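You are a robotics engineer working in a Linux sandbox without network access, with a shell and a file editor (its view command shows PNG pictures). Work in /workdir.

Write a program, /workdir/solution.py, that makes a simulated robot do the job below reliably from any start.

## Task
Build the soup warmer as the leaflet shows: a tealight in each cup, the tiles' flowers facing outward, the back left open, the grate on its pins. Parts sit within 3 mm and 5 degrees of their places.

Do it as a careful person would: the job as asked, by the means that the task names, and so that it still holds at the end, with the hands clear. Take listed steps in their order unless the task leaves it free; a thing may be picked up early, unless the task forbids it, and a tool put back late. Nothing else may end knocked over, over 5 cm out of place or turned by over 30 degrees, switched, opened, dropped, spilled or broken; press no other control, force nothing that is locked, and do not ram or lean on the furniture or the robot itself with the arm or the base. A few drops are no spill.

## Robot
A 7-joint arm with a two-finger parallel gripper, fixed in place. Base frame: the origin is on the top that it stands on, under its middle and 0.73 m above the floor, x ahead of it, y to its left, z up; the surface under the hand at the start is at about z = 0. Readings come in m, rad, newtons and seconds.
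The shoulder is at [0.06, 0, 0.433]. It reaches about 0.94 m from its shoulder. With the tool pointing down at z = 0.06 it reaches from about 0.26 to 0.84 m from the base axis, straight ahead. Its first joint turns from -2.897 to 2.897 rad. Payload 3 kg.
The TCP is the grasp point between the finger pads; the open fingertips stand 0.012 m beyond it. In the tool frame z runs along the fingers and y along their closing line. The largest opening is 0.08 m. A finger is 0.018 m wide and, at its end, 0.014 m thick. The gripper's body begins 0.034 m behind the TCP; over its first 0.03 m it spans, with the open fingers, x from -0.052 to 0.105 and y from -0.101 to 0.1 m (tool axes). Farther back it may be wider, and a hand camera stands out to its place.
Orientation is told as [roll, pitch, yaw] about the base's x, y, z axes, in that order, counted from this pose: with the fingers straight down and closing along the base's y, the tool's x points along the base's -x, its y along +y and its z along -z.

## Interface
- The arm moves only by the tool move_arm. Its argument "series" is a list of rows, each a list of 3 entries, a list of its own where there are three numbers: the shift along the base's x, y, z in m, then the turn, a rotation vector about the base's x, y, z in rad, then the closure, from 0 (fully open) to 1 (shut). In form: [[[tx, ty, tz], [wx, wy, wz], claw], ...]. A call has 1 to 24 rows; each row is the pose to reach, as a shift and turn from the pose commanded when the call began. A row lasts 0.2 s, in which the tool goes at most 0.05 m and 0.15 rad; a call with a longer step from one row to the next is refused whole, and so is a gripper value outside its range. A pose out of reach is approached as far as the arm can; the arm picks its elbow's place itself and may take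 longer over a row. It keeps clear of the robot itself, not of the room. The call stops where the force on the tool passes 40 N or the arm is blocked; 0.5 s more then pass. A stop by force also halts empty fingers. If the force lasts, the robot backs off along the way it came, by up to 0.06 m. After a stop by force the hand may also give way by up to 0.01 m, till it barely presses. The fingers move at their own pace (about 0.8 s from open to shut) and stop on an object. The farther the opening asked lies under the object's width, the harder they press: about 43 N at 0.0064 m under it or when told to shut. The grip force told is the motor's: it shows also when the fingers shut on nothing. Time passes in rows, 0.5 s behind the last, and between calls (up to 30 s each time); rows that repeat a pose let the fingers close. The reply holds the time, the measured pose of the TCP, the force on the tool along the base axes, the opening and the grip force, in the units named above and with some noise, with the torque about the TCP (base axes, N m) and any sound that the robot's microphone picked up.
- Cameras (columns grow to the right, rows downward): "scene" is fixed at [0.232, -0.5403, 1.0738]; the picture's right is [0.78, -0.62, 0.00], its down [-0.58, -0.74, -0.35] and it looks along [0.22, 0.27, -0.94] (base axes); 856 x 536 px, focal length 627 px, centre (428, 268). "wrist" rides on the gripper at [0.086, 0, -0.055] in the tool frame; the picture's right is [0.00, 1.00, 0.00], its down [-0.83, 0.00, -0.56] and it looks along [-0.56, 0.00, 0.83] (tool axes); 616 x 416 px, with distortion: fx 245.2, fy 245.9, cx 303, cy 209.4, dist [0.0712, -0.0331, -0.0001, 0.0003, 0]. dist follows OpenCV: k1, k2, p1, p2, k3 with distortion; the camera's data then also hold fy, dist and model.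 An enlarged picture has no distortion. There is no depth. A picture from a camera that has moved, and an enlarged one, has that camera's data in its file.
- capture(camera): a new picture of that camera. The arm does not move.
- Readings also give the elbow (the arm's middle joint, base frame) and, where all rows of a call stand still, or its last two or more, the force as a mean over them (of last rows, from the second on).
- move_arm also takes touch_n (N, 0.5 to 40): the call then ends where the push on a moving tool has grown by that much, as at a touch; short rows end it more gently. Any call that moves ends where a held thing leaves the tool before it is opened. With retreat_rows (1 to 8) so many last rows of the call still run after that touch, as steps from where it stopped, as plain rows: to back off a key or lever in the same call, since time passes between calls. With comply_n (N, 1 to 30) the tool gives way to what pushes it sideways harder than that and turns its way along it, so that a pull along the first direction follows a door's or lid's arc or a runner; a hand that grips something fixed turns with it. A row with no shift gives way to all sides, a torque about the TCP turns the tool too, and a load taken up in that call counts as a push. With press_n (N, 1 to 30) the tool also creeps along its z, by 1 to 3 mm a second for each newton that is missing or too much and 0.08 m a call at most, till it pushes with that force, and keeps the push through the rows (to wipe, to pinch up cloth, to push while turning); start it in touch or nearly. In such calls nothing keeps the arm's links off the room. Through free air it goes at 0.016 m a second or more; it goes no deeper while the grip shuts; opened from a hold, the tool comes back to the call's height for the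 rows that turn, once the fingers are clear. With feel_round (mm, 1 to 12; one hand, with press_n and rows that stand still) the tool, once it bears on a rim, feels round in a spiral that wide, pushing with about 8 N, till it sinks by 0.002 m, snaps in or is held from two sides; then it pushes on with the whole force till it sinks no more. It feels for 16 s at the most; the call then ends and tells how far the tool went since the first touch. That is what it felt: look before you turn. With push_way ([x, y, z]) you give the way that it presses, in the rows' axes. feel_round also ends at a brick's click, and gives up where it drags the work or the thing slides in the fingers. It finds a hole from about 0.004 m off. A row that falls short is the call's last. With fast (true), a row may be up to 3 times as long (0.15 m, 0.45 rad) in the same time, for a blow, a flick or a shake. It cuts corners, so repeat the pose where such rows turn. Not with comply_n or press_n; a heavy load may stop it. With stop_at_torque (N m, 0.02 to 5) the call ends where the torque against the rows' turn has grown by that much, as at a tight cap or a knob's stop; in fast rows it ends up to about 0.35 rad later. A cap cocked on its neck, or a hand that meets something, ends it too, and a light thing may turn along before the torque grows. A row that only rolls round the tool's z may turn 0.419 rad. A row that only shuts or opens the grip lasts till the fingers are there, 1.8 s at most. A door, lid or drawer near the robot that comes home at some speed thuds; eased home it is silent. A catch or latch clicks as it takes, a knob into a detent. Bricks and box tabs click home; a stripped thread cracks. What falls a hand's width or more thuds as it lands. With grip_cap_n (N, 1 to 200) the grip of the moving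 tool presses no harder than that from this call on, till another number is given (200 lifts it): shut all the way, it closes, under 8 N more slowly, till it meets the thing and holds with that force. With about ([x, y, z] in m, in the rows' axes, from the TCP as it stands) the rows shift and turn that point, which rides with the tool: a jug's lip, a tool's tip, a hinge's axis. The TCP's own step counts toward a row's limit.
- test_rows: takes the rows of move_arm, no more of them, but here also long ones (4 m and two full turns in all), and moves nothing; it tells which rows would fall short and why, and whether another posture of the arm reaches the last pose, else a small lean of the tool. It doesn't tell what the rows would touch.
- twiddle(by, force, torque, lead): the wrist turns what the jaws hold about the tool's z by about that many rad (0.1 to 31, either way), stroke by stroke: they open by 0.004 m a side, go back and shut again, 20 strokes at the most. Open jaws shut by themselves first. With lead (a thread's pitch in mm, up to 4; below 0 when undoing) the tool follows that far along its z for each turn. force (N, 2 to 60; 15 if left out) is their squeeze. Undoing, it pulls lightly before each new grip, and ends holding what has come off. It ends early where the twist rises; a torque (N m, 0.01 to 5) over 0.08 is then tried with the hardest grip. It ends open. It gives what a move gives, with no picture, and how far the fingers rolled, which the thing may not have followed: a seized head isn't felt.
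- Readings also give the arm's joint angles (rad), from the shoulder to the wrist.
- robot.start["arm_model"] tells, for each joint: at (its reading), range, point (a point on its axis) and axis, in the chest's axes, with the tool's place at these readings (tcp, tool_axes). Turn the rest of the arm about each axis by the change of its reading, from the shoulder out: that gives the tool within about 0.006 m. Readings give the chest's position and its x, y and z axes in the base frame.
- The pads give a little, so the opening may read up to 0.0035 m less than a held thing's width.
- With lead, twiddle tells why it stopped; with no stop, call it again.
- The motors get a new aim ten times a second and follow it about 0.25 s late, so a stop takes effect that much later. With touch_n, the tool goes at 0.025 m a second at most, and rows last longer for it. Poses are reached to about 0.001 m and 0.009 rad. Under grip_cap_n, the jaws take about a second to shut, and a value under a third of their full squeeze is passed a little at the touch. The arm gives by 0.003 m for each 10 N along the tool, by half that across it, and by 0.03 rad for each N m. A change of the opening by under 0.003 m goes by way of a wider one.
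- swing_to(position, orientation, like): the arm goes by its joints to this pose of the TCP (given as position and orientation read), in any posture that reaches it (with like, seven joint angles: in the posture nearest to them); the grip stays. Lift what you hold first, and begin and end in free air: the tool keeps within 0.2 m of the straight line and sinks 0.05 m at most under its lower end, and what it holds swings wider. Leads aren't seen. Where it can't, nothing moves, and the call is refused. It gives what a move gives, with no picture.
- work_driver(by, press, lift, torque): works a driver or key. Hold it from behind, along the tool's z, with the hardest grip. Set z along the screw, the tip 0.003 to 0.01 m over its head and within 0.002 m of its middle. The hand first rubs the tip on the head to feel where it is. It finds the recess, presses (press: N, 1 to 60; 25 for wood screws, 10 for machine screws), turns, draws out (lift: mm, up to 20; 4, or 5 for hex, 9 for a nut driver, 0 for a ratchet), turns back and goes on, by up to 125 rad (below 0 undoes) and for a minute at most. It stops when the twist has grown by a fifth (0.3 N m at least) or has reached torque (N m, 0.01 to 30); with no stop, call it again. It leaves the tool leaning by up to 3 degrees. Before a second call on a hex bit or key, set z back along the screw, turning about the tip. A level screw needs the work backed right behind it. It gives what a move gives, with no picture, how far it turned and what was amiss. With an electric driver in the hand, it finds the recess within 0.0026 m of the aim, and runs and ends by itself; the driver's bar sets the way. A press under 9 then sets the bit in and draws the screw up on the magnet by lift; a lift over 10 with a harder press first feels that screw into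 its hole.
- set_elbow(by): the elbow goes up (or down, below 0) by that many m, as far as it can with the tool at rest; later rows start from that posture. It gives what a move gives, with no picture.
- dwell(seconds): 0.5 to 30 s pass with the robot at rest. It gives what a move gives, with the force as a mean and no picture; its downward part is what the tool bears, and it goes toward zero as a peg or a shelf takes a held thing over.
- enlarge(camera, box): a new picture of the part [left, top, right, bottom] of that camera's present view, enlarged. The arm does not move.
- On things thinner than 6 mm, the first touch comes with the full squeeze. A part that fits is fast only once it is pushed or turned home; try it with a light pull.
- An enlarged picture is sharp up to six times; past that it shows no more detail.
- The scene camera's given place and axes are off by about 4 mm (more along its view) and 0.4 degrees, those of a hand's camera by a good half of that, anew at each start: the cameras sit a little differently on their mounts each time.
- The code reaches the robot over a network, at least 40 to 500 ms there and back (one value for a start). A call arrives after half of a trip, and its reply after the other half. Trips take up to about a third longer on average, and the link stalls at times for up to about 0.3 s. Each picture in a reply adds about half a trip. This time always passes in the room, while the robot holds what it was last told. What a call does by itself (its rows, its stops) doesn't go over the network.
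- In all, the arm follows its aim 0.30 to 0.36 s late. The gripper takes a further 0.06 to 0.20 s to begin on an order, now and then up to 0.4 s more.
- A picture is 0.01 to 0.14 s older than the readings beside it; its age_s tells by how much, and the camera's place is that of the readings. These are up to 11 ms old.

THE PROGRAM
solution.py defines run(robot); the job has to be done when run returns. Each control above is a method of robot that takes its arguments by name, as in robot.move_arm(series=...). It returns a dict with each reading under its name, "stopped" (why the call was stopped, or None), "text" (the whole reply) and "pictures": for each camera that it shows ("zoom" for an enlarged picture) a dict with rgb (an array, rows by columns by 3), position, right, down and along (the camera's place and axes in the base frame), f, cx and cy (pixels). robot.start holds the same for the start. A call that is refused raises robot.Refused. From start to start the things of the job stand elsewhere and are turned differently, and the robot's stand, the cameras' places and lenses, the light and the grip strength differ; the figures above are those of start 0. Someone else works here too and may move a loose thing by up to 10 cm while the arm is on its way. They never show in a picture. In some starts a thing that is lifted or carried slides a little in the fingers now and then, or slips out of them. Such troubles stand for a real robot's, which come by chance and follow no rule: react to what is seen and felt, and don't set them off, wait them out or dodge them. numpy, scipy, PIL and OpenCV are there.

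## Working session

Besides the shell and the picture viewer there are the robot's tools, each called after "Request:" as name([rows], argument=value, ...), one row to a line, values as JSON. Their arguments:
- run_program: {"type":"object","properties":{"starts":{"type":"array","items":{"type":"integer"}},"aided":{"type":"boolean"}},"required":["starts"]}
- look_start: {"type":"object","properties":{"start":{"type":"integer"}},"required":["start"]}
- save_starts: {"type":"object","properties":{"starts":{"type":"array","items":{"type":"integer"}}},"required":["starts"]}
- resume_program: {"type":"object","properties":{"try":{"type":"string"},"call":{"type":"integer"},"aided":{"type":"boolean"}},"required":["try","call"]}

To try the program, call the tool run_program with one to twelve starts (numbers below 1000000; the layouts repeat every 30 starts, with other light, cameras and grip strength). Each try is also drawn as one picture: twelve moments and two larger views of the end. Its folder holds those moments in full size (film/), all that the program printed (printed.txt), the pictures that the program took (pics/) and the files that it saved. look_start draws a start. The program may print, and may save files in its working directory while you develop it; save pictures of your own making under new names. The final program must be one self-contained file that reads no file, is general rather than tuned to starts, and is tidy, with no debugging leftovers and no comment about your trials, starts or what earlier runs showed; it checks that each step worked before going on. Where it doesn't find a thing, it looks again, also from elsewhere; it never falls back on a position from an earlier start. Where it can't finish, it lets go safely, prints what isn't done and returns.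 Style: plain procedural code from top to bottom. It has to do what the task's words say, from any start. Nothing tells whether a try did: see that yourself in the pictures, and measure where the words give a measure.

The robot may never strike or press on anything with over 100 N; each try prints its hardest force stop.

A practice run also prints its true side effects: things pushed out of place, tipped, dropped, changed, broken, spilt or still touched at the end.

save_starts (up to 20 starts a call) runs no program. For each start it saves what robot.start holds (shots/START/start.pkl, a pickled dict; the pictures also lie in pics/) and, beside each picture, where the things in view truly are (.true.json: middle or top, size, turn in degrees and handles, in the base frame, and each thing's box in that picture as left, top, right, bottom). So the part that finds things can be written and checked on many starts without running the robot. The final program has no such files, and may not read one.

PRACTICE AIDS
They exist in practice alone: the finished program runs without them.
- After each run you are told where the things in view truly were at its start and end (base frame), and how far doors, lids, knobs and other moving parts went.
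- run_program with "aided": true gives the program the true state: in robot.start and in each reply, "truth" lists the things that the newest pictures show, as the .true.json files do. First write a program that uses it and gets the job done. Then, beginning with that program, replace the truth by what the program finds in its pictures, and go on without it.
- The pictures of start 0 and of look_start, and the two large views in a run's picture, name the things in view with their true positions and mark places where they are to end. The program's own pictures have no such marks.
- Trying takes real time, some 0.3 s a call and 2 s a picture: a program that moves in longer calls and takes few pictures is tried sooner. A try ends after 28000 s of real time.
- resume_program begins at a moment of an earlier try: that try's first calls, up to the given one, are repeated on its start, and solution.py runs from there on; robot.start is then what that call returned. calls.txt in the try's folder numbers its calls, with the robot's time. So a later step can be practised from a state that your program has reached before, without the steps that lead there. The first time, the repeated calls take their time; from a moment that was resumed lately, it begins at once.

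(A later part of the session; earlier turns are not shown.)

```bash
cd /workdir && ls -la . src dev runs v | head -120
```

```text
.:
total 44
drwxr-xr-x  9 agent agent 4096 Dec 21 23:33 .
drwxr-xr-x 22 root  root  4096 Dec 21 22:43 ..
drwxr-xr-x  2 agent agent 4096 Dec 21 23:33 dev
drwxr-xr-x  2 agent agent 4096 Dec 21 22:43 pics
drwxr-xr-x 13 agent agent 4096 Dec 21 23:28 runs
drwxr-xr-x 32 agent agent 4096 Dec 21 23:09 shots
-rw-r--r--  1 agent agent 2556 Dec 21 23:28 solution.py
drwxr-xr-x  2 agent agent 4096 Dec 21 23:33 src
drwxr-xr-x  3 agent agent 4096 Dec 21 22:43 start0
drwxr-xr-x  2 agent agent 4096 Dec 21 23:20 v

dev:
total 60
drwxr-xr-x 2 agent agent 4096 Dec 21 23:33 .
drwxr-xr-x 9 agent agent 4096 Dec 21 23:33 ..
-rw-r--r-- 1 agent agent 2143 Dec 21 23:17 base0.py
-rw-r--r-- 1 agent agent 2755 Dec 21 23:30 col.py
-rw-r--r-- 1 agent agent 1090 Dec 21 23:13 e1.py
-rw-r--r-- 1 agent agent 1693 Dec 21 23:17 e2.py
-rw-r--r-- 1 agent agent  413 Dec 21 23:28 e3.py
-rw-r--r-- 1 agent agent  232 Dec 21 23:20 k18.npy
-rw-r--r-- 1 agent agent  272 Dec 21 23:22 k18b.npy
-rw-r--r-- 1 agent agent  669 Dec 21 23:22 m18.pkl
-rw-r--r-- 1 agent agent 4081 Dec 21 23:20 meas.py
-rw-r--r-- 1 agent agent 3564 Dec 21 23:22 meas2.py
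-rw-r--r-- 1 agent agent 1612 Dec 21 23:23 meas3.py
-rw-r--r-- 1 agent agent  565 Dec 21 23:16 mont.py
-rw-r--r-- 1 agent agent 2053 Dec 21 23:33 tsurvey.py

runs:
total 52
drwxr-xr-x 13 agent agent 4096 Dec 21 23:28 .
drwxr-xr-x  9 agent agent 4096 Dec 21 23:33 ..
drwxr-xr-x  3 agent agent 4096 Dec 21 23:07 002_start1
drwxr-xr-x  4 agent agent 4096 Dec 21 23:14 004_start6
drwxr-xr-x  4 agent agent 4096 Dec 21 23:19 005_start18
drwxr-xr-x  4 agent agent 4096 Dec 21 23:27 007_start0
drwxr-xr-x  4 agent agent 4096 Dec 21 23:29 008_start12
drwxr-xr-x  4 agent agent 4096 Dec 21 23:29 008_start13
drwxr-xr-x  4 agent agent 4096 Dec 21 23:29 008_start14
drwxr-xr-x  4 agent agent 4096 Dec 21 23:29 008_start17
drwxr-xr-x  4 agent agent 4096 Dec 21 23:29 008_start21
drwxr-xr-x  4 agent agent 4096 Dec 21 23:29 008_start24
drwxr-xr-x  4 agent agent 4096 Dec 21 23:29 008_start9

src:
total 40
drwxr-xr-x 2 agent agent  4096 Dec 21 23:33 .
drwxr-xr-x 9 agent agent  4096 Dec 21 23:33 ..
-rw-r--r-- 1 agent agent  8493 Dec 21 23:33 1_geometry.py
-rw-r--r-- 1 agent agent 18699 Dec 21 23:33 2_vision.py

v:
total 27200
drwxr-xr-x 2 agent agent    4096 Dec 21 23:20 .
drwxr-xr-x 9 agent agent    4096 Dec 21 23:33 ..
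-rw-r--r-- 1 agent agent   73186 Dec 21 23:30 a.png
-rw-r--r-- 1 agent agent 2143652 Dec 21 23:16 b.png
-rw-r--r-- 1 agent agent  281228 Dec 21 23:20 m_base0.png
-rw-r--r-- 1 agent agent  294732 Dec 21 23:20 m_base1.png
-rw-r--r-- 1 agent agent  301597 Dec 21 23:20 m_base2.png
-rw-r--r-- 1 agent agent  289700 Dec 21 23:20 m_base3.png
-rw-r--r-- 1 agent agent  287580 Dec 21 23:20 m_base4.png
-rw-r--r-- 1 agent agent  301215 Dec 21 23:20 m_base5.png
-rw-r--r-- 1 agent agent  262059 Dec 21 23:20 m_cup0.png
-rw-r--r-- 1 agent agent  246707 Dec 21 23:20 m_cup1.png
-rw-r--r-- 1 agent agent  292512 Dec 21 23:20 m_grate0.png
-rw-r--r-- 1 agent agent  292568 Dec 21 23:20 m_grate1.png
-rw-r--r-- 1 agent agent  550055 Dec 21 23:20 m_hand0.png
-rw-r--r-- 1 agent agent  285527 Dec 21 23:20 m_lying0.png
-rw-r--r-- 1 agent agent  269546 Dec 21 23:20 m_lying1.png
-rw-r--r-- 1 agent agent  269745 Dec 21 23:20 m_lying2.png
-rw-r--r-- 1 agent agent  236501 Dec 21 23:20 m_recess0.png
-rw-r--r-- 1 agent agent  236147 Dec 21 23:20 m_recess1.png
-rw-r--r-- 1 agent agent  237280 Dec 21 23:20 m_socket0.png
-rw-r--r-- 1 agent agent  244112 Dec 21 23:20 m_socket1.png
-rw-r--r-- 1 agent agent  245247 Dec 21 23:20 m_tea0.png
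-rw-r--r-- 1 agent agent  240518 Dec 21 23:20 m_tea1.png
-rw-r--r-- 1 agent agent  334042 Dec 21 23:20 m_tile0.png
-rw-r--r-- 1 agent agent  280754 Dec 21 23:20 m_tile1.png
-rw-r--r-- 1 agent agent 3916649 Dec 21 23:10 sheet0.png
-rw-r--r-- 1 agent agent 3872551 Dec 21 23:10 sheet1.png
-rw-r--r-- 1 agent agent 3774857 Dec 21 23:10 sheet2.png
-rw-r--r-- 1 agent agent 3869219 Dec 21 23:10 sheet3.png
-rw-r--r-- 1 agent agent 3870042 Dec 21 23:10 sheet4.png
```

```bash
cd /workdir && cat src/1_geometry.py
```

```text
"""Builds the soup warmer: cups, tealights, posts, tiles, grate, in the leaflet's order.

Parts are found by their colours in the hand camera's pictures and measured by fitting their
edges. Each is looked at again before it is gripped, in the fingers before it is put in, and in
its place afterwards. Lengths are in metres, and poses are 4 x 4 matrices. A part's frame is at its
middle; the hand's frame is at the TCP, with z toward the wrist and x away from the camera.
"""
import cv2
import numpy as np
from scipy import ndimage
from scipy.spatial.transform import Rotation

MM = 0.001
DEG = np.pi / 180
world = {}


# ---------------------------------------------------------------- poses

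def frame(place=(0, 0, 0), yaw=0.0, pitch=0.0, roll=0.0):
    pose = np.eye(4)
    pose[:3, :3] = Rotation.from_euler("xyz", [roll, pitch, yaw]).as_matrix()
    pose[:3, 3] = place
    return pose


def nudge(step):
    """The pose made of a shift and a rotation vector."""
    pose = np.eye(4)
    pose[:3, :3] = Rotation.from_rotvec(step[3:6]).as_matrix()
    pose[:3, 3] = step[:3]
    return pose


def shifted(pose, x=0.0, y=0.0, z=0.0):
    moved = pose.copy()
    moved[..., :3, 3] += (x, y, z)
    return moved


def difference(target, pose):
    """The shift and the rotation vector, in the base axes, that lead from pose to target."""
    turn = Rotation.from_matrix(target[:3, :3] @ pose[:3, :3].T).as_rotvec()
    return target[:3, 3] - pose[:3, 3], turn


def apply(pose, points):
    return np.asarray(points) @ pose[:3, :3].T + pose[:3, 3]


def heading(pose):
    return np.arctan2(-pose[0, 1], pose[1, 1])


def tilt(pose):
    return np.arccos(np.clip(pose[2, 2], -1, 1))


def apart(first, second):
    return np.linalg.norm(first[:3, 3] - second[:3, 3])


def unit(vectors):
    return vectors / (np.linalg.norm(vectors, axis=-1, keepdims=True) + 1e-12)


inv = np.linalg.inv


# ---------------------------------------------------------------- shapes (given in mm)

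def box(x, y, z):
    """A solid: its middle, its half sizes and whether it is round."""
    spans = np.array([x, y, z], float) * MM
    return spans.mean(1), np.abs(spans[:, 1] - spans[:, 0]) / 2, False


def cylinder(radius, z):
    return box((-radius, radius), (-radius, radius), z)[:2] + (True,)


def ring(count):
    angles = np.arange(count) * 2 * np.pi / count
    return np.c_[np.cos(angles), np.sin(angles), np.zeros(count)]


def corners(solid):
    middle, half, is_round = solid
    plan = ring(16) if is_round else np.array([[1, 1, 0], [-1, 1, 0], [-1, -1, 0], [1, -1, 0]])
    return middle + half * np.vstack([plan + [0, 0, 1], plan - [0, 0, 1]])


def within(solids, points):
    inside = np.zeros(len(points), bool)
    for middle, half, is_round in solids:
        local = np.abs(points - middle) / half
        inside |= (local < 1).all(1) & (not is_round or np.hypot(local[:, 0], local[:, 1]) < 1)
    return inside


def edge_samples(points, tangents, first, second, bevel):
    """Rows of point, tangent, the normals of the two faces that meet there, and edge radius."""
    columns = np.broadcast_arrays(points, tangents, first, second)
    return np.c_[np.hstack(columns), np.full(len(points), bevel * MM)]


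def circle_edges(middle, radius, count, up=1, side=1, bevel=0.0):
    """The rim of a round body (side 1), or a line on a flat face (side 0)."""
    out, face = ring(count), np.array([0.0, 0.0, up])
    return edge_samples((np.array(middle) + radius * out) * MM, np.cross(face, out), face,
                        out if side else face, bevel)


def rectangle_edges(middle, half, spacing):
    """The outline of a rectangle on a face that looks up."""
    points = corners((np.array(middle) * MM, np.array([*half, 0]) * MM, False))[:4]
    lines = []
    for start, end in zip(points, np.roll(points, 1, 0)):
        count = max(2, round(np.linalg.norm(end - start) / MM / spacing))
        along = (np.arange(count)[:, None] + 1) / (count + 1)
        lines.append(edge_samples(start + along * (end - start), unit(end - start),
                                  [0, 0, 1], [0, 0, 1], 0))
    return np.vstack(lines)


def box_edges(solids, spacing, bevel):
    """The outer edges of a body made of boxes."""
    lines, axes = [], np.eye(3)
    for middle, half, _ in solids:
        for axis in range(3):
            count = max(2, round(2 * half[axis] / MM / spacing))
            along = (2 * (np.arange(count)[:, None] + 1) / (count + 1) - 1) * axes[axis]
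            for first in (axes[axis - 1], -axes[axis - 1]):
                for second in (axes[axis - 2], -axes[axis - 2]):
                    points = middle + half * (along + first + second)
                    seam = within(solids, points + 0.1 * MM * (first - second))
                    seam |= within(solids, points + 0.1 * MM * (second - first))
                    lines.append(edge_samples(points, axes[axis], first, second, bevel)[~seam])
    return np.vstack(lines)


def posed_edges(pose, edges):
    directions = edges[:, 3:12].reshape(-1, 3) @ pose[:3, :3].T
    return np.c_[apply(pose, edges[:, :3]), directions.reshape(-1, 9), edges[:, 12]]


SIGNS = [(-1, -1), (1, -1), (1, 1), (-1, 1)]
SOCKETS = [(65 * x, 65 * y) for x, y in SIGNS]
RECESSES = [(-28, 0), (28, 0)]
LABEL = (0, -75.6, 11.2)
FLOWERS = [(-31, 9), (0, 13), (31, 9)]
TILE_FACE = frame((0, -2 * MM, 0), roll=90 * DEG)

BASE = [box((-82.5, 82.5), (-82.5, 82.5), (-11, 11))]
CUP = [cylinder(22.2, (-9, 9))]
TEALIGHT = [cylinder(19, (-8, 8))]
POST = [box((2.5 * x, 10 * x), (2.5 * y, 10 * y), (-25.5, 28.5)) for x, y in SIGNS] + [
    box((-5, 5), (-5, 5), (-25.5, 28.5)), box((-7, 7), (-7, 7), (-35.3, -25.5)),
    cylinder(3.5, (28.5, 36.5))]
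TILE = [box((-59.5, 59.5), (-2, 2), (-25, 25))]
GRATE = [box(x, (-57, 57), (-4.5, 4.5)) for x in ((-74, -57), (-36, -28), (-4, 4), (28, 36), (57, 74))] + [
    box((-74, 74), (57 * side, 74 * side), (-4.5, 4.5)) for side in (-1, 1)]

# For each kind: its solids, half size, edges, colour, the patches that show this colour, how many
# turns about its z look alike, and how many the kit holds.
KINDS = {
    "base": dict(
        solids=BASE, half=(82.5, 82.5, 11), colour="slate", alike=4, count=1,
        patches=[corners(BASE[0])[:4]],
        edges=np.vstack([box_edges(BASE, 7, 0.7), rectangle_edges(LABEL, (25.2, 4.6), 5)]
                        + [rectangle_edges((x, y, 10.8), (7.4, 7.4), 3) for x, y in SOCKETS])),
    "cup": dict(
        solids=CUP, half=(22.2, 22.2, 9), colour="gold", alike=24, count=2,
        patches=[corners(CUP[0])],
        edges=np.vstack([circle_edges((0, 0, 9), 22.2, 60, bevel=0.4),
                         circle_edges((0, 0, -9), 22.2, 60, up=-1, bevel=0.8)])),
    "tealight": dict(
        solids=TEALIGHT, half=(19, 19, 8), colour="white", alike=24, count=2,
        patches=[corners(TEALIGHT[0])[:16]],
        edges=circle_edges((0, 0, 8), 19, 60)),
    "post": dict(
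        solids=POST, half=(10, 10, 36.5), colour="copper", alike=4, count=4,
        patches=[corners(solid) for solid in POST],
        edges=box_edges(POST[:-1], 2.5, 0.3)),
    "tile": dict(
        solids=TILE, half=(59.5, 2, 25), colour="pink", alike=1, count=3,
        patches=[apply(TILE_FACE, (ring(12) * radius + [x, 0, 0]) * MM) for x, radius in FLOWERS],
        edges=np.vstack([box_edges(TILE, 2.5, 0.3)] + [
            posed_edges(TILE_FACE, circle_edges((x, 0, 0), 0.33 * radius, 12, side=0))
            for x, radius in FLOWERS])),
    "grate": dict(
        solids=GRATE, half=(74, 74, 4.5), colour="black", alike=2, count=1,
        patches=[corners(solid) for solid in GRATE],
        edges=box_edges(GRATE, 5, 0.3)),
}


def height_under(kind, pose):
    """How far a part reaches below its middle."""
    half, up = np.array(KINDS[kind]["half"]) * MM, np.abs(pose[2, :3])
    if kind in ("cup", "tealight"):
        return half[0] * np.hypot(up[0], up[1]) + half[2] * up[2]
    return half @ up


def finger_solids(gap):
    inner = gap / MM / 2
    return [box((-width, width), (side * inner, side * (inner + thickness)), z)
            for side in (-1, 1)
            for width, thickness, z in ((9, 14.5, (-12, 6)), (10, 21, (6, 20)), (11, 27, (20, 36)))]


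HAND = [box((-24, 24), (-103, 103), (34, 60)), box((-32, 32), (-103, 103), (60, 105)),
        box((30, 54), (-24, 24), (45, 88)), box((-105, -75), (-20, 20), (48, 66)),
        box((-113, -30), (-20, 20), (64, 98)), cylinder(48, (105, 200))]
PLINTH = box((-195, 153), (-136, 216), (0, 101))
```

```bash
cd /workdir && cat src/2_vision.py
```

```text
# ---------------------------------------------------------------- pictures

def make_view(picture):
    """A picture without distortion, with its camera's pose and what the hand hides of it."""
    rgb, f, centre = picture["rgb"], picture["f"], np.array([picture["cx"], picture["cy"]]) - 0.5
    if "dist" in picture:
        lens = np.array([[f, 0, centre[0]], [0, picture["fy"], centre[1]], [0, 0, 1]])
        plain = np.array([[f, 0, centre[0]], [0, f, centre[1]], [0, 0, 1]])
        rgb = cv2.undistort(rgb, lens, np.array(picture["dist"], float), None, plain)
    given = np.eye(4)
    given[:3] = np.array([picture[key] for key in ("right", "down", "along", "position")]).T
    lab = cv2.cvtColor(rgb.astype(np.float32) / 255, cv2.COLOR_RGB2Lab)
    logs = np.log(cv2.GaussianBlur(rgb.astype(np.float32), (0, 0), 0.7) + 6)
    view = dict(given=given, f=f, centre=centre, size=np.array(rgb.shape[1::-1]),
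                hand=world["hand"], gap=world["gap"], lab=cv2.GaussianBlur(lab, (0, 0), 0.8),
                tones=np.dstack([-np.diff(logs, axis=2), logs.mean(2)]))
    hidden = np.zeros(rgb.shape[:2], np.uint8)
    for solid in finger_solids(view["gap"]) + HAND[:1]:
        paint(hidden, project(view, apply(view["hand"], corners(solid))), 1)
    view["open"] = cv2.dilate(hidden, np.ones((7, 7), np.uint8)) == 0
    return view


def camera_of(view):
    return view["given"] @ world["mount"]


def project(view, points, camera=None):
    camera = camera_of(view) if camera is None else camera
    local = (np.asarray(points) - camera[:3, 3]) @ camera[:3, :3]
    return view["centre"] + view["f"] * local[..., :2] / np.maximum(local[..., 2:], MM)


def pixels_per_metre(view, point):
    camera = camera_of(view)
    return view["f"] / max((point - camera[:3, 3]) @ camera[:3, 2], MM)


def paint(image, points, value):
    hull = cv2.convexHull(np.round(np.clip(points, -1e4, 1e4) * 16).astype(np.int32))
    cv2.fillConvexPoly(image, hull, value, cv2.LINE_8, 4)


def sample(image, pixels):
    """The image's values at these pixels (rows by columns by 2), 0 outside it."""
    pixels = np.clip(pixels, -1e4, 1e4).astype(np.float32)
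    return cv2.remap(image.astype(np.float32, copy=False), pixels, None, cv2.INTER_LINEAR)


def shows(view, colour):
    """Where a picture shows a colour. Colours are told by how they differ from the table's."""
    red, yellow, light = np.moveaxis(view["tones"] - world["wood"], 2, 0)
    rules = {
        "wood": lambda: (np.abs(red) < 0.06) & (np.abs(yellow) < 0.11),
        "blue": lambda: (red < -0.225) & (yellow < -0.25) & (light > -1.2),
        "slate": lambda: (np.abs(red + 0.18) < 0.045) & (np.abs(yellow + 0.33) < 0.07) & (light > -1.1),
        "white": lambda: (np.abs(red + 0.12) < 0.055) & (np.abs(yellow + 0.21) < 0.07) & (light > -0.4),
        "black": lambda: (light < -0.95) & (yellow < -0.12) & (red < 0.05),
        "copper": lambda: (red - 0.45 * yellow > 0.13) & (yellow > -0.15) & (red > 0.1),
        "gold": lambda: (yellow - 1.6 * red > 0.22) & (yellow > -0.1),
        "pink": lambda: (red > 0.08) & (yellow < -0.25),
    }
    return rules[colour]() & view["open"]


# ---------------------------------------------------------------- the map of the table

CELL = 2 * MM
MAP_CORNER = np.array([-0.25, -0.85])
MAP_POINTS = MAP_CORNER + CELL * np.dstack(np.meshgrid(np.arange(700), np.arange(850)))


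def cells(points):
    return (np.asarray(points)[..., :2] - MAP_CORNER) / CELL


def lookup(grid, points):
    index = np.rint(cells(points)).astype(int)
    return grid[np.clip(index[..., 1], 0, grid.shape[0] - 1), np.clip(index[..., 0], 0, grid.shape[1] - 1)]


def disc(radius):
    size = 2 * round(radius / CELL) + 1
    return cv2.getStructuringElement(cv2.MORPH_ELLIPSE, (size, size))


def votes(views, masks, height):
    """For each cell of the map at a height: how many pictures mark it, and how many see it."""
    points = np.dstack([MAP_POINTS, np.full(MAP_POINTS.shape[:2], height)]).astype(np.float32)
    total = sum(sample(np.dstack([mask, view["open"]]), project(view, points))
                for view, mask in zip(views, masks))
    return total[..., 0], total[..., 1]


def learn_wood(views):
    """The table's colour: the commonest warm one within the arm's reach."""
    ahead = MAP_POINTS[::5, ::5]
    ahead = ahead[(ahead[..., 0] > 0.2) & (np.linalg.norm(ahead, axis=2) < 0.8)]
    ahead = np.c_[ahead, np.zeros(len(ahead))][None]
    tones = np.vstack([sample(view["tones"], project(view, ahead))[sample(view["open"], project(view, ahead)) == 1]
                       for view in views])
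    warmth = tones[:, 0] + tones[:, 1]
    wood = np.median(tones[warmth > np.percentile(warmth, 70)], axis=0)
    for _ in range(4):
        wood = np.median(tones[np.abs(tones[:, :2] - wood[:2]).max(1) < 0.05], axis=0)
    world["wood"] = wood


def map_mats(views):
    """The mats, and the heights of the low wooden holders on them."""
    blue, seen = votes(views, [shows(view, "blue") for view in views], 8 * MM)
    blue = cv2.morphologyEx((blue > 0.5 * seen + 0.1).astype(np.uint8), cv2.MORPH_OPEN, disc(6 * MM))
    mats = np.zeros(blue.shape, np.uint8)
    for outline in cv2.findContours(blue, cv2.RETR_EXTERNAL, cv2.CHAIN_APPROX_SIMPLE)[0]:
        if cv2.contourArea(cv2.convexHull(outline)) * CELL ** 2 > 0.02:
            paint(mats, outline[:, 0], 1)
    wood, seen = votes(views, [shows(view, "wood") | shows(view, "white") for view in views], 19 * MM)
    holders = (wood > 0.55 * seen + 0.1) & (cv2.erode(mats, disc(10 * MM)) > 0)
    world["ground"] = mats * np.float32(8 * MM)
    world["holders"] = cv2.dilate(holders.astype(np.uint8), disc(2 * MM)) * np.float32(21 * MM)


def map_tall_things(views):
    """Whatever large thing is neither table, mat nor part (leaflet, walls) is kept clear of."""
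    table, _ = votes(views, [shows(view, "wood") for view in views], 0)
    table = cv2.morphologyEx((table > 0.6).astype(np.uint8), cv2.MORPH_OPEN, disc(12 * MM))
    table[world["ground"] > 0] = 1
    for part in world["parts"]:
        paint(table, cells(apply(part["pose"], 1.3 * corners(BASE[0]))), 1)
    paint(table, cells(1.15 * corners(PLINTH)), 1)
    tall = cv2.morphologyEx(1 - table, cv2.MORPH_OPEN, disc(40 * MM))
    tall = cv2.dilate(tall, disc(16 * MM)) & (1 - table)
    world["tall"] = tall * np.float32(0.28)


# ---------------------------------------------------------------- fitting a part to pictures

def hidden(points, eye, pose, solids):
    """Which points have one of these solids between them and the eye."""
    back = inv(pose)
    points, eye = apply(back, points), apply(back, eye)
    ray = eye - points + 1e-9
    covered = np.zeros(len(points), bool)
    for middle, half, is_round in solids:
        start = points - middle
        low, high = (-half - start) / ray, (half - start) / ray
        near, far = np.minimum(low, high).max(1), np.maximum(low, high).min(1)
        if is_round:
            a, b = (ray[:, :2] ** 2).sum(1), (ray[:, :2] * start[:, :2]).sum(1)
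            root = np.sqrt(np.maximum(b * b - a * ((start[:, :2] ** 2).sum(1) - half[0] ** 2), 0))
            near, far = np.maximum(near, (-b - root) / a), np.minimum(far, (root - b) / a)
        covered |= (near < far) & (far > 0) & (near < 1)
    return covered


def visible_edges(part, pose, view):
    """The edge samples that a picture should show: points and tangents, and which are outlines."""
    model, eye = KINDS[part["kind"]], camera_of(view)[:3, 3]
    edges = posed_edges(pose, model["edges"])
    points, tangents, first, second, bevel = np.split(edges, [3, 6, 9, 12], axis=1)
    sight = unit(eye - points)
    facing = np.c_[(first * sight).sum(1), (second * sight).sum(1)]
    flat = (first * second).sum(1) > 0.5
    outline = (facing.min(1) < 0.03) | flat
    across = unit(np.cross(tangents, sight))
    across *= np.sign((across * (first + second)).sum(1))[:, None]
    shown = points + bevel * (np.where(outline[:, None], across, unit(first + second)) - first - second)
    pixels = project(view, shown)
    keep = (facing.max(1) > np.where(flat, 0.3, 0.02)) & ((pixels > 6) & (pixels < view["size"] - 7)).all(1)
    keep &= np.abs((tangents * sight).sum(1)) < 0.95
    if part["kind"] in ("base", "grate"):
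        keep &= outline
    probe = points + 0.4 * MM * (first + second)
    keep &= ~hidden(probe, eye, pose, model["solids"])
    keep &= ~hidden(probe + 0.5 * MM * sight, eye, view["hand"], finger_solids(view["gap"] + MM) + HAND[:1])
    for other in world["parts"]:
        if other is not part and other["kind"] != "base" and apart(other["pose"], pose) < 0.2:
            keep &= ~hidden(probe, eye, other["pose"], KINDS[other["kind"]]["solids"])
    back = inv(pose)
    return apply(back, shown[keep]), tangents[keep] @ back[:3, :3].T, outline[keep]


def match_edges(view, points, tangents, reach):
    """For each sample the clearest edge within reach across it: its pixel, normal and strength."""
    pixels = project(view, points)
    along = unit(project(view, points + 0.1 * MM * tangents) - pixels)
    normal = along[:, ::-1] * [-1, 1]
    steps = np.arange(-np.ceil(reach) - 1, np.ceil(reach) + 1.1, 0.5)
    line = pixels[:, None] + steps[:, None] * normal[:, None]
    profile = sum(sample(view["lab"], line + k * along[:, None]) for k in (-1.5, 0, 1.5)) / 3
    slope = np.linalg.norm((profile[:, 2:] - profile[:, :-2]) * [1, 1.6, 1.6], axis=2)
    before, here, after = slope[:, :-2], slope[:, 1:-1], slope[:, 2:]
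    peaks = np.where((here >= before) & (here >= after), here, 0)
    best = np.argmax(peaks * np.exp(-(steps[2:-2] / reach) ** 2), axis=1)
    before, here, after, strength = (a[np.arange(len(best)), best] for a in (before, here, after, peaks))
    offset = steps[2:-2][best] + 0.25 * np.clip((before - after) / (before - 2 * here + after - 1e-9), -1, 1)
    return pixels + offset[:, None] * normal, normal, strength


def fit(part, views, pose, sigma, reach=3 * MM, pivot=None):
    """Moves a pose until the part's edges meet those in the pictures.

    sigma tells how far it may be off, along and about the axes of pivot; with six more entries the
    camera's mount is fitted too. Gives the pose and the share of its outline that is seen there.
    """
    pivot = frame(pose[:3, 3]) if pivot is None else pivot
    local, mount, sigma = inv(pivot) @ pose, world["mount"], np.array(sigma)
    step, share = np.zeros(len(sigma)), 0.0

    def current(step):
        return pivot @ nudge(step) @ local, mount @ nudge(step[6:]) if len(step) > 6 else mount

    def misses(step):
        pose, seat = current(step)
        return np.concatenate([((project(view, apply(pose, points), view["given"] @ seat) - pixels) * normal).sum(1)
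                               for view, points, pixels, normal, *_ in matches])

    for stage, shrink in enumerate((1, 1, 0.6, 0.35, 0.2, 0.1, 0.1)):
        pose, world["mount"] = current(step)
        if stage in (0, 2, 5):
            edges = [visible_edges(part, pose, view) for view in views]
        matches = []
        for view, (points, tangents, outline) in zip(views, edges):
            if len(points):
                scale = pixels_per_metre(view, pose[:3, 3])
                span = max(2.0, shrink * reach * scale, 0.5 * MM * scale)
                pixels, normal, strength = match_edges(view, apply(pose, points), tangents @ pose[:3, :3].T, span)
                matches.append((view, points, pixels, normal, strength, outline, np.full(len(points), span)))
        if not matches:
            break
        strength, outline, span = (np.concatenate([match[k] for match in matches]) for k in (4, 5, 6))
        trust = np.clip(strength / 3 - 0.2, 0, 1) * np.where(outline, 1, 0.3)
        miss = misses(step)
        slopes = np.array([misses(step + 1e-5 * axis) - miss for axis in np.eye(len(step))]).T / 1e-5
        change = np.zeros(len(step))
        for _ in range(5):
            weight = trust / (1 + ((miss + slopes @ change) / (0.25 * span)) ** 2) * 300 / max(len(miss), 50)
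            normal_matrix = slopes.T @ (weight[:, None] * slopes) + np.diag(sigma ** -2.0)
            change = -np.linalg.solve(normal_matrix, slopes.T @ (weight * miss) + step / sigma ** 2)
        step = step + change
        good = (np.abs(miss + slopes @ change) < 0.5 * span) & (strength > 1.5)
        share = good[outline].sum() / max(outline.sum(), 25)
    pose, world["mount"] = current(step)
    return pose, share


def colour_share(kind, views, pose):
    """The share of the part's coloured patches that shows its colour, or None if out of sight."""
    found = total = whole = 0
    for view in views:
        outline = np.zeros(view["open"].shape, np.uint8)
        if draw_patches(outline, kind, pose, view):
            hull = cv2.convexHull(project(view, apply(pose, np.vstack(KINDS[kind]["patches"]))).astype(np.float32))
            if ((hull > 0) & (hull < view["size"])).all():
                found += (shows(view, KINDS[kind]["colour"]) & (outline > 0)).sum()
                total += (view["open"] & (outline > 0)).sum()
                whole += outline.sum()
    return found / total if total > 0.3 * whole else None


def draw_patches(image, kind, pose, view, scale=1.0, corner=0.0):
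    """Paints the part's coloured patches; a tile has them on one side only."""
    if kind == "tile" and unit(pose[:3, 3] - camera_of(view)[:3, 3]) @ pose[:3, 1] < 0.15:
        return False
    for patch in KINDS[kind]["patches"]:
        paint(image, (project(view, apply(pose, patch)) - corner) * scale, 1)
    return True


def resting_poses(kind):
    """The ways a part may rest, with its middle over the origin."""
    turn = {"cup": 1, "tealight": 1}.get(kind, 360 // KINDS[kind]["alike"])
    poses = [frame(yaw=yaw * DEG) for yaw in range(0, turn, 10)]
    if kind == "post":
        poses += [frame(yaw=yaw * DEG, pitch=90 * DEG) for yaw in range(0, 360, 10)]
    lift = 8 * MM if kind == "grate" else 0
    return [shifted(pose, z=height_under(kind, pose) + lift) for pose in poses]


def match_colour(kind, views, near, radius):
    """Poses within a radius of a place whose patches cover the part's colour, the best first."""
    ground = np.array([near[0], near[1], lookup(world["ground"], near)])
    size = max(KINDS[kind]["half"]) * MM
    grain = max(size / 30, 1.2 * MM)
    shifts = np.arange(-radius, radius + grain, grain)
    shifts = np.dstack([*np.meshgrid(shifts, shifts), np.zeros((len(shifts), len(shifts)))])
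    poses = [shifted(pose, *ground) for pose in resting_poses(kind)]
    scores = np.zeros((len(poses), *shifts.shape[:2]))
    half, wide = int(1.6 * size / grain), int((1.6 * size + 1.6 * radius) / grain)
    for view in views:
        evidence = (2.0 * shows(view, KINDS[kind]["colour"]) - view["open"]).astype(np.float32)
        scale = 1 / (grain * pixels_per_metre(view, ground))
        anchor = project(view, ground + [0, 0, 20 * MM])
        offsets = np.dstack(np.meshgrid(*[np.arange(-wide, wide + 1)] * 2))
        window = sample(evidence, anchor + offsets / scale)
        if window.max() <= 0:
            continue
        for pose, score in zip(poses, scores):
            template = np.zeros((2 * half + 1,) * 2, np.float32)
            if draw_patches(template, kind, pose, view, scale, anchor - half / scale):
                moves = (project(view, pose[:3, 3] + shifts) - project(view, pose[:3, 3])) * scale
                score += sample(cv2.matchTemplate(window, template, cv2.TM_CCORR), moves + wide - half)
    scores[:, np.linalg.norm(shifts, axis=2) > radius] = 0
    best = scores.reshape(len(poses), -1)
    return [shifted(poses[k], *shifts.reshape(-1, 3)[best[k].argmax()])
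            for k in np.argsort(-best.max(1)) if best[k].max() > 0.7 * max(best.max(), 1)]


def locate(part, views, near, radius):
    """Finds a resting part near a place. Gives its pose, or None."""
    kind, results = part["kind"], []
    guesses = match_colour(kind, views, near, radius)[:1]
    if guesses:
        guesses = match_colour(kind, views, guesses[0][:3, 3], 8 * MM)[:2]
    if guesses and kind == "post" and tilt(guesses[0]) > 1:
        guesses.append(guesses[0] @ frame(pitch=np.pi))
    if guesses and kind == "base":
        guesses = [guesses[0] @ frame(yaw=k * 90 * DEG) for k in range(4)]
        label = np.array([[[x, LABEL[1] + y, LABEL[2]] for x in range(-24, 25, 4)] for y in (-3, 0, 3)]) * MM
        guesses = [max(guesses, key=lambda pose: sum(
            sample(shows(view, "gold"), project(view, apply(pose, label))).sum() for view in views))]
    lean = 4 * DEG if kind in ("cup", "tealight") and len(views) > 1 else 0.2 * DEG
    rise = 0.2 * MM if kind == "base" else 3 * MM if len(views) > 1 else 1 * MM
    for guess in guesses:
        pose, share = fit(part, views, guess, [5 * MM, 5 * MM, rise, lean, lean, 10 * DEG], 4 * MM)
        if share > 0.5 and (colour_share(kind, views, pose) or 0) > 0.45:
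            results.append((share, pose))
    return max(results, key=lambda result: result[0])[1] if results else None


def parts_of(kind):
    return [part for part in world["parts"] if part["kind"] == kind]


def discover(kind, views):
    """Adds the parts of a kind that the pictures show and that are not yet known."""
    model = KINDS[kind]
    height = {"tile": 33, "base": 22, "grate": 24, "tealight": 21}.get(kind, 15) * MM
    masks = []
    for view in views:
        known = np.zeros(view["open"].shape, np.uint8)
        for part in parts_of(kind):
            draw_patches(known, kind, part["pose"], view)
        masks.append(shows(view, model["colour"]) & (cv2.dilate(known, np.ones((5, 5), np.uint8)) == 0))
    marked, seen = votes(views, masks, height)
    size = min(model["half"][0], 10 if kind == "tile" else 60) * MM
    likely = cv2.GaussianBlur(marked / (seen + 0.3), (0, 0), 0.6 * size / CELL)
    likely[world["tall"] > 0] = 0
    paint(likely, cells(corners(PLINTH) * 0.9), 0)
    for _ in range(model["count"] + 4):
        if len(parts_of(kind)) >= model["count"] or likely.max() < (0.04 if kind == "tile" else 0.15):
            break
        near = MAP_POINTS[np.unravel_index(likely.argmax(), likely.shape)]
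        part = dict(kind=kind, placed=False)
        pose = locate(part, views, near, 22 * MM if kind == "tile" else max(size, 35 * MM))
        paint(likely, cells(near + 2 * size * ring(12)[:, :2]), 0)
        if pose is not None:
            paint(likely, cells(apply(pose, corners((0, np.array(model["half"]) * MM + 12 * MM, False)))), 0)
            if all(apart(pose, other["pose"]) > 15 * MM for other in parts_of(kind)):
                part["pose"] = pose
                world["parts"].append(part)
```

```bash
cd /workdir && cat dev/tsurvey.py dev/base0.py dev/e3.py dev/mont.py
```

```text
import pickle,glob,sys,time,json
for f in ('1_geometry','2_vision'): exec(compile(open(f'src/{f}.py').read(),f,'exec'))
np.set_printoptions(precision=1,suppress=True,linewidth=200)
NAME={'base':'base','cup':'cup','tealight':'tealight','post':'post','tile':'tile','grate':'grate'}
ims=[]
for d in sorted(glob.glob('runs/00[78]_*')):
    if len(sys.argv)>1 and d.split('start')[1] not in sys.argv[1:]: continue
    D=pickle.load(open(d+'/D.pkl','rb')); t0=time.time()
    T=list({tuple(x['centre']):x for _,_,t in D for x in t}.values())
    world.clear(); world.update(mount=np.eye(4),gap=0.08,parts=[],tall=np.zeros(MAP_POINTS.shape[:2],np.float32))
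    views=[]
    for c,(p,R),_ in D:
        H=np.eye(4); H[:3,:3]=R@np.diag([-1,1,-1]); H[:3,3]=p; world['hand']=H; views.append(make_view(c))
    learn_wood(views); map_mats(views)
    for k in ('base','grate'): discover(k,views)
    b=parts_of('base')[0]
    b['pose'],s=fit(b,views,b['pose'],[5e-3,5e-3,2e-4,1e-3,1e-3,.1]+[.003]*3+[.005]*3,4e-3)
    map_tall_things(views)
    for k in ('post','cup','tealight','tile'): discover(k,views)
    o=''
    for p in world['parts']:
        t=min([t for t in T if p['kind'] in t['name']],key=lambda t:np.linalg.norm(t['centre']-p['pose'][:3,3]))
        per=360 if p['kind']=='base' else 360/KINDS[p['kind']]['alike']
        o+=' %s%s'%(p['kind'][:2],np.round((p['pose'][:3,3]-t['centre'])*1000).astype(int))+('' if per==15 else '%d'%((heading(p['pose'])/DEG-t['yaw']+per/2)%per-per/2))+('L' if tilt(p['pose'])>1 else '')
    print(d[-7:],len(world['parts']),'%.1fs'%(time.time()-t0),world['mount'][:3,3]*1000,o)
    im=np.dstack([world['ground']*20000,world['holders']*12000,world['tall']*400]).astype(np.uint8)
    for p in world['parts']:
        for s in KINDS[p['kind']]['solids']: paint(im,cells(apply(p['pose'],corners(s))),(255,255,255))
    ims.append(cv2.resize(im[::-1],None,fx=.5,fy=.5,interpolation=cv2.INTER_AREA))
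while len(ims)%4: ims.append(ims[0]*0)
cv2.imwrite('v/a.png',np.vstack([np.hstack(ims[i:i+4]) for i in range(0,len(ims),4)]))
import time, json, pickle
import numpy as np, cv2
from scipy.spatial.transform import Rotation as Ro
np.set_printoptions(precision=4,suppress=True,linewidth=200)
R0=np.diag([-1.,1,-1])
S={}
def rz(a): return Ro.from_rotvec([0,0,a]).as_matrix()
def ry(a): return Ro.from_rotvec([0,a,0]).as_matrix()
def rx(a): return Ro.from_rotvec([a,0,0]).as_matrix()
def pose(r): return np.array(r['position']),Ro.from_euler('xyz',r['orientation']).as_matrix()@R0
def init(robot):
    S['robot']=robot; S['r']=robot.start; S['p'],S['R']=pose(robot.start); S['claw']=0.
def go(p,R=None,claw=None,step=0.045,**kw):
    robot=S['robot']; p=np.array(p,float)
    if R is None: R=S['R']
    if claw is None: claw=S['claw']
    while True:
        d=p-S['p']; w=Ro.from_matrix(R@S['R'].T).as_rotvec()
        n=max(1,int(np.ceil(max(np.linalg.norm(d)/step,np.linalg.norm(w)/0.14))))
        m=min(n,24)
        r=robot.move_arm(series=[[(d*(i+1)/n).tolist(),(w*(i+1)/n).tolist(),claw] for i in range(m)],**kw)
        S['p']=S['p']+d*m/n; S['R']=Ro.from_rotvec(w*m/n).as_matrix()@S['R']; S['r']=r; S['claw']=claw
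        if r['stopped']:
            print('STOP',r['text']); S['p'],S['R']=pose(r); return r
        if m==n: return r
def proj(c,P):
    P=np.atleast_2d(P)-c['position']; z=P@c['along']; x=P@c['right']/z; y=P@c['down']/z
    if 'dist' in c:
        k=c['dist']; r2=x*x+y*y; s=1+k[0]*r2+k[1]*r2*r2; x=x*s;y=y*s
    return np.c_[c['f']*x+c['cx'],c.get('fy',c['f'])*y+c['cy']]
def look(target,az,el,dist):
    # camera at azimuth az (direction of view), elevation el (pi/2 = straight down)
    Rt=rz(az)@ry(el-np.radians(55.8))@R0
    al=Rt@np.array([-0.562,0,0.827]); c=np.array(target)-al*dist
    return c-Rt@np.array([0.0855,0,-0.0545]),Rt
def zoom(target,rad,cam='wrist'):
    c=S['r']['pictures'].get(cam) or S['robot'].capture(camera=cam)['pictures'][cam]
    u=proj(c,target)[0]; z=(np.array(target)-c['position'])@c['along']; h=rad/z*c['f']
    H,W=c['rgb'].shape[:2]
    b=[int(max(0,u[0]-h*1.48)),int(max(0,u[1]-h)),int(min(W,u[0]+h*1.48)),int(min(H,u[1]+h))]
    r=S['robot'].enlarge(camera=cam,box=b); z=r['pictures']['zoom']
    return z
def run(robot):
    init(robot)
    D=[]
    for az,r,z,pit in [(-0.7,0.36,0.42,0.35),(-0.55,0.6,0.40,0.2),(0.0,0.6,0.40,0.2),(0.45,0.6,0.40,0.2),(1.15,0.36,0.42,0.45),(0.6,0.36,0.42,0.45),(0,0.36,0.42,0.45)]:
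        p=rz(az)@[r,0,z]
        a=go(p,rz(az)@ry(pit)@R0)
        c=robot.capture(camera='wrist')
        D.append((c['pictures']['wrist'],pose(a),c.get('truth')))
    pickle.dump(D,open('D.pkl','wb'))
import sys,cv2,numpy as np
out=sys.argv[1]; cols=int(sys.argv[2]); sc=float(sys.argv[3]); fs=sys.argv[4:]
ims=[cv2.imread(f) for f in fs]
ims=[cv2.resize(i,None,fx=sc,fy=sc,interpolation=cv2.INTER_AREA if sc<1 else cv2.INTER_CUBIC) for i in ims]
h=max(i.shape[0] for i in ims); w=max(i.shape[1] for i in ims)
rows=-(-len(ims)//cols); M=np.zeros((rows*h,cols*w,3),np.uint8)
for k,(i,f) in enumerate(zip(ims,fs)):
    y,x=k//cols*h,k%cols*w; M[y:y+i.shape[0],x:x+i.shape[1]]=i
    cv2.putText(M,f.split('/')[-1][:-4],(x+3,y+14),0,0.45,(0,255,0),1)
cv2.imwrite(out,M)
```

View /workdir/start0/pics/000_scene.png

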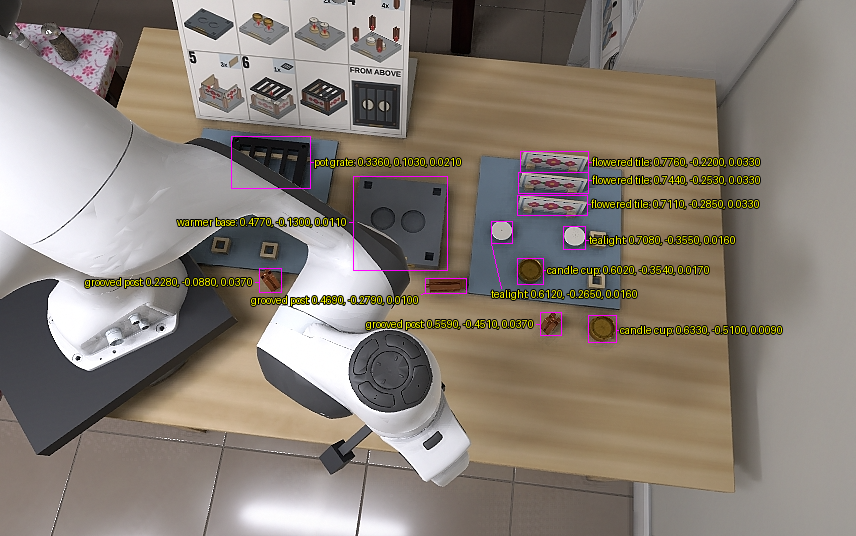

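```bash
cd /workdir && ls runs/007_start0 runs/007_start0/pics runs/005_start18/pics | head -90; python3 dev/mont.py v/b.png 3 1 runs/007_start0/pics/*wrist.png
```

```text
runs/005_start18/pics:
000_scene.json
000_scene.png
000_wrist.json
000_wrist.png
002_scene.json
002_scene.png
003_zoom.json
003_zoom.png
006_wrist.json
006_wrist.png
008_zoom.json
008_zoom.png
009_wrist.json
009_wrist.png
010_zoom.json
010_zoom.png
011_wrist.json
011_wrist.png
012_zoom.json
012_zoom.png
014_wrist.json
014_wrist.png
015_zoom.json
015_zoom.png
017_wrist.json
017_wrist.png
018_zoom.json
018_zoom.png
019_wrist.json
019_wrist.png
020_zoom.json
020_zoom.png
023_wrist.json
023_wrist.png
024_zoom.json
024_zoom.png
027_wrist.json
027_wrist.png
028_zoom.json
028_zoom.png
030_wrist.json
030_wrist.png
031_zoom.json
031_zoom.png
034_wrist.json
034_wrist.png
035_zoom.json
035_zoom.png
040_wrist.json
040_wrist.png
041_zoom.json
041_zoom.png
043_wrist.json
043_wrist.png
045_zoom.json
045_zoom.png
047_wrist.json
047_wrist.png
048_zoom.json
048_zoom.png
052_wrist.json
052_wrist.png
053_zoom.json
053_zoom.png
056_wrist.json
056_wrist.png
057_zoom.json
057_zoom.png
061_wrist.json
061_wrist.png
062_zoom.json
062_zoom.png
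064_wrist.json
064_wrist.png
065_zoom.json
065_zoom.png
068_wrist.json
068_wrist.png
069_zoom.json
069_zoom.png
071_wrist.json
071_wrist.png
072_zoom.json
072_zoom.png
075_wrist.json
075_wrist.png
076_zoom.json
076_zoom.png
078_wrist.json
```

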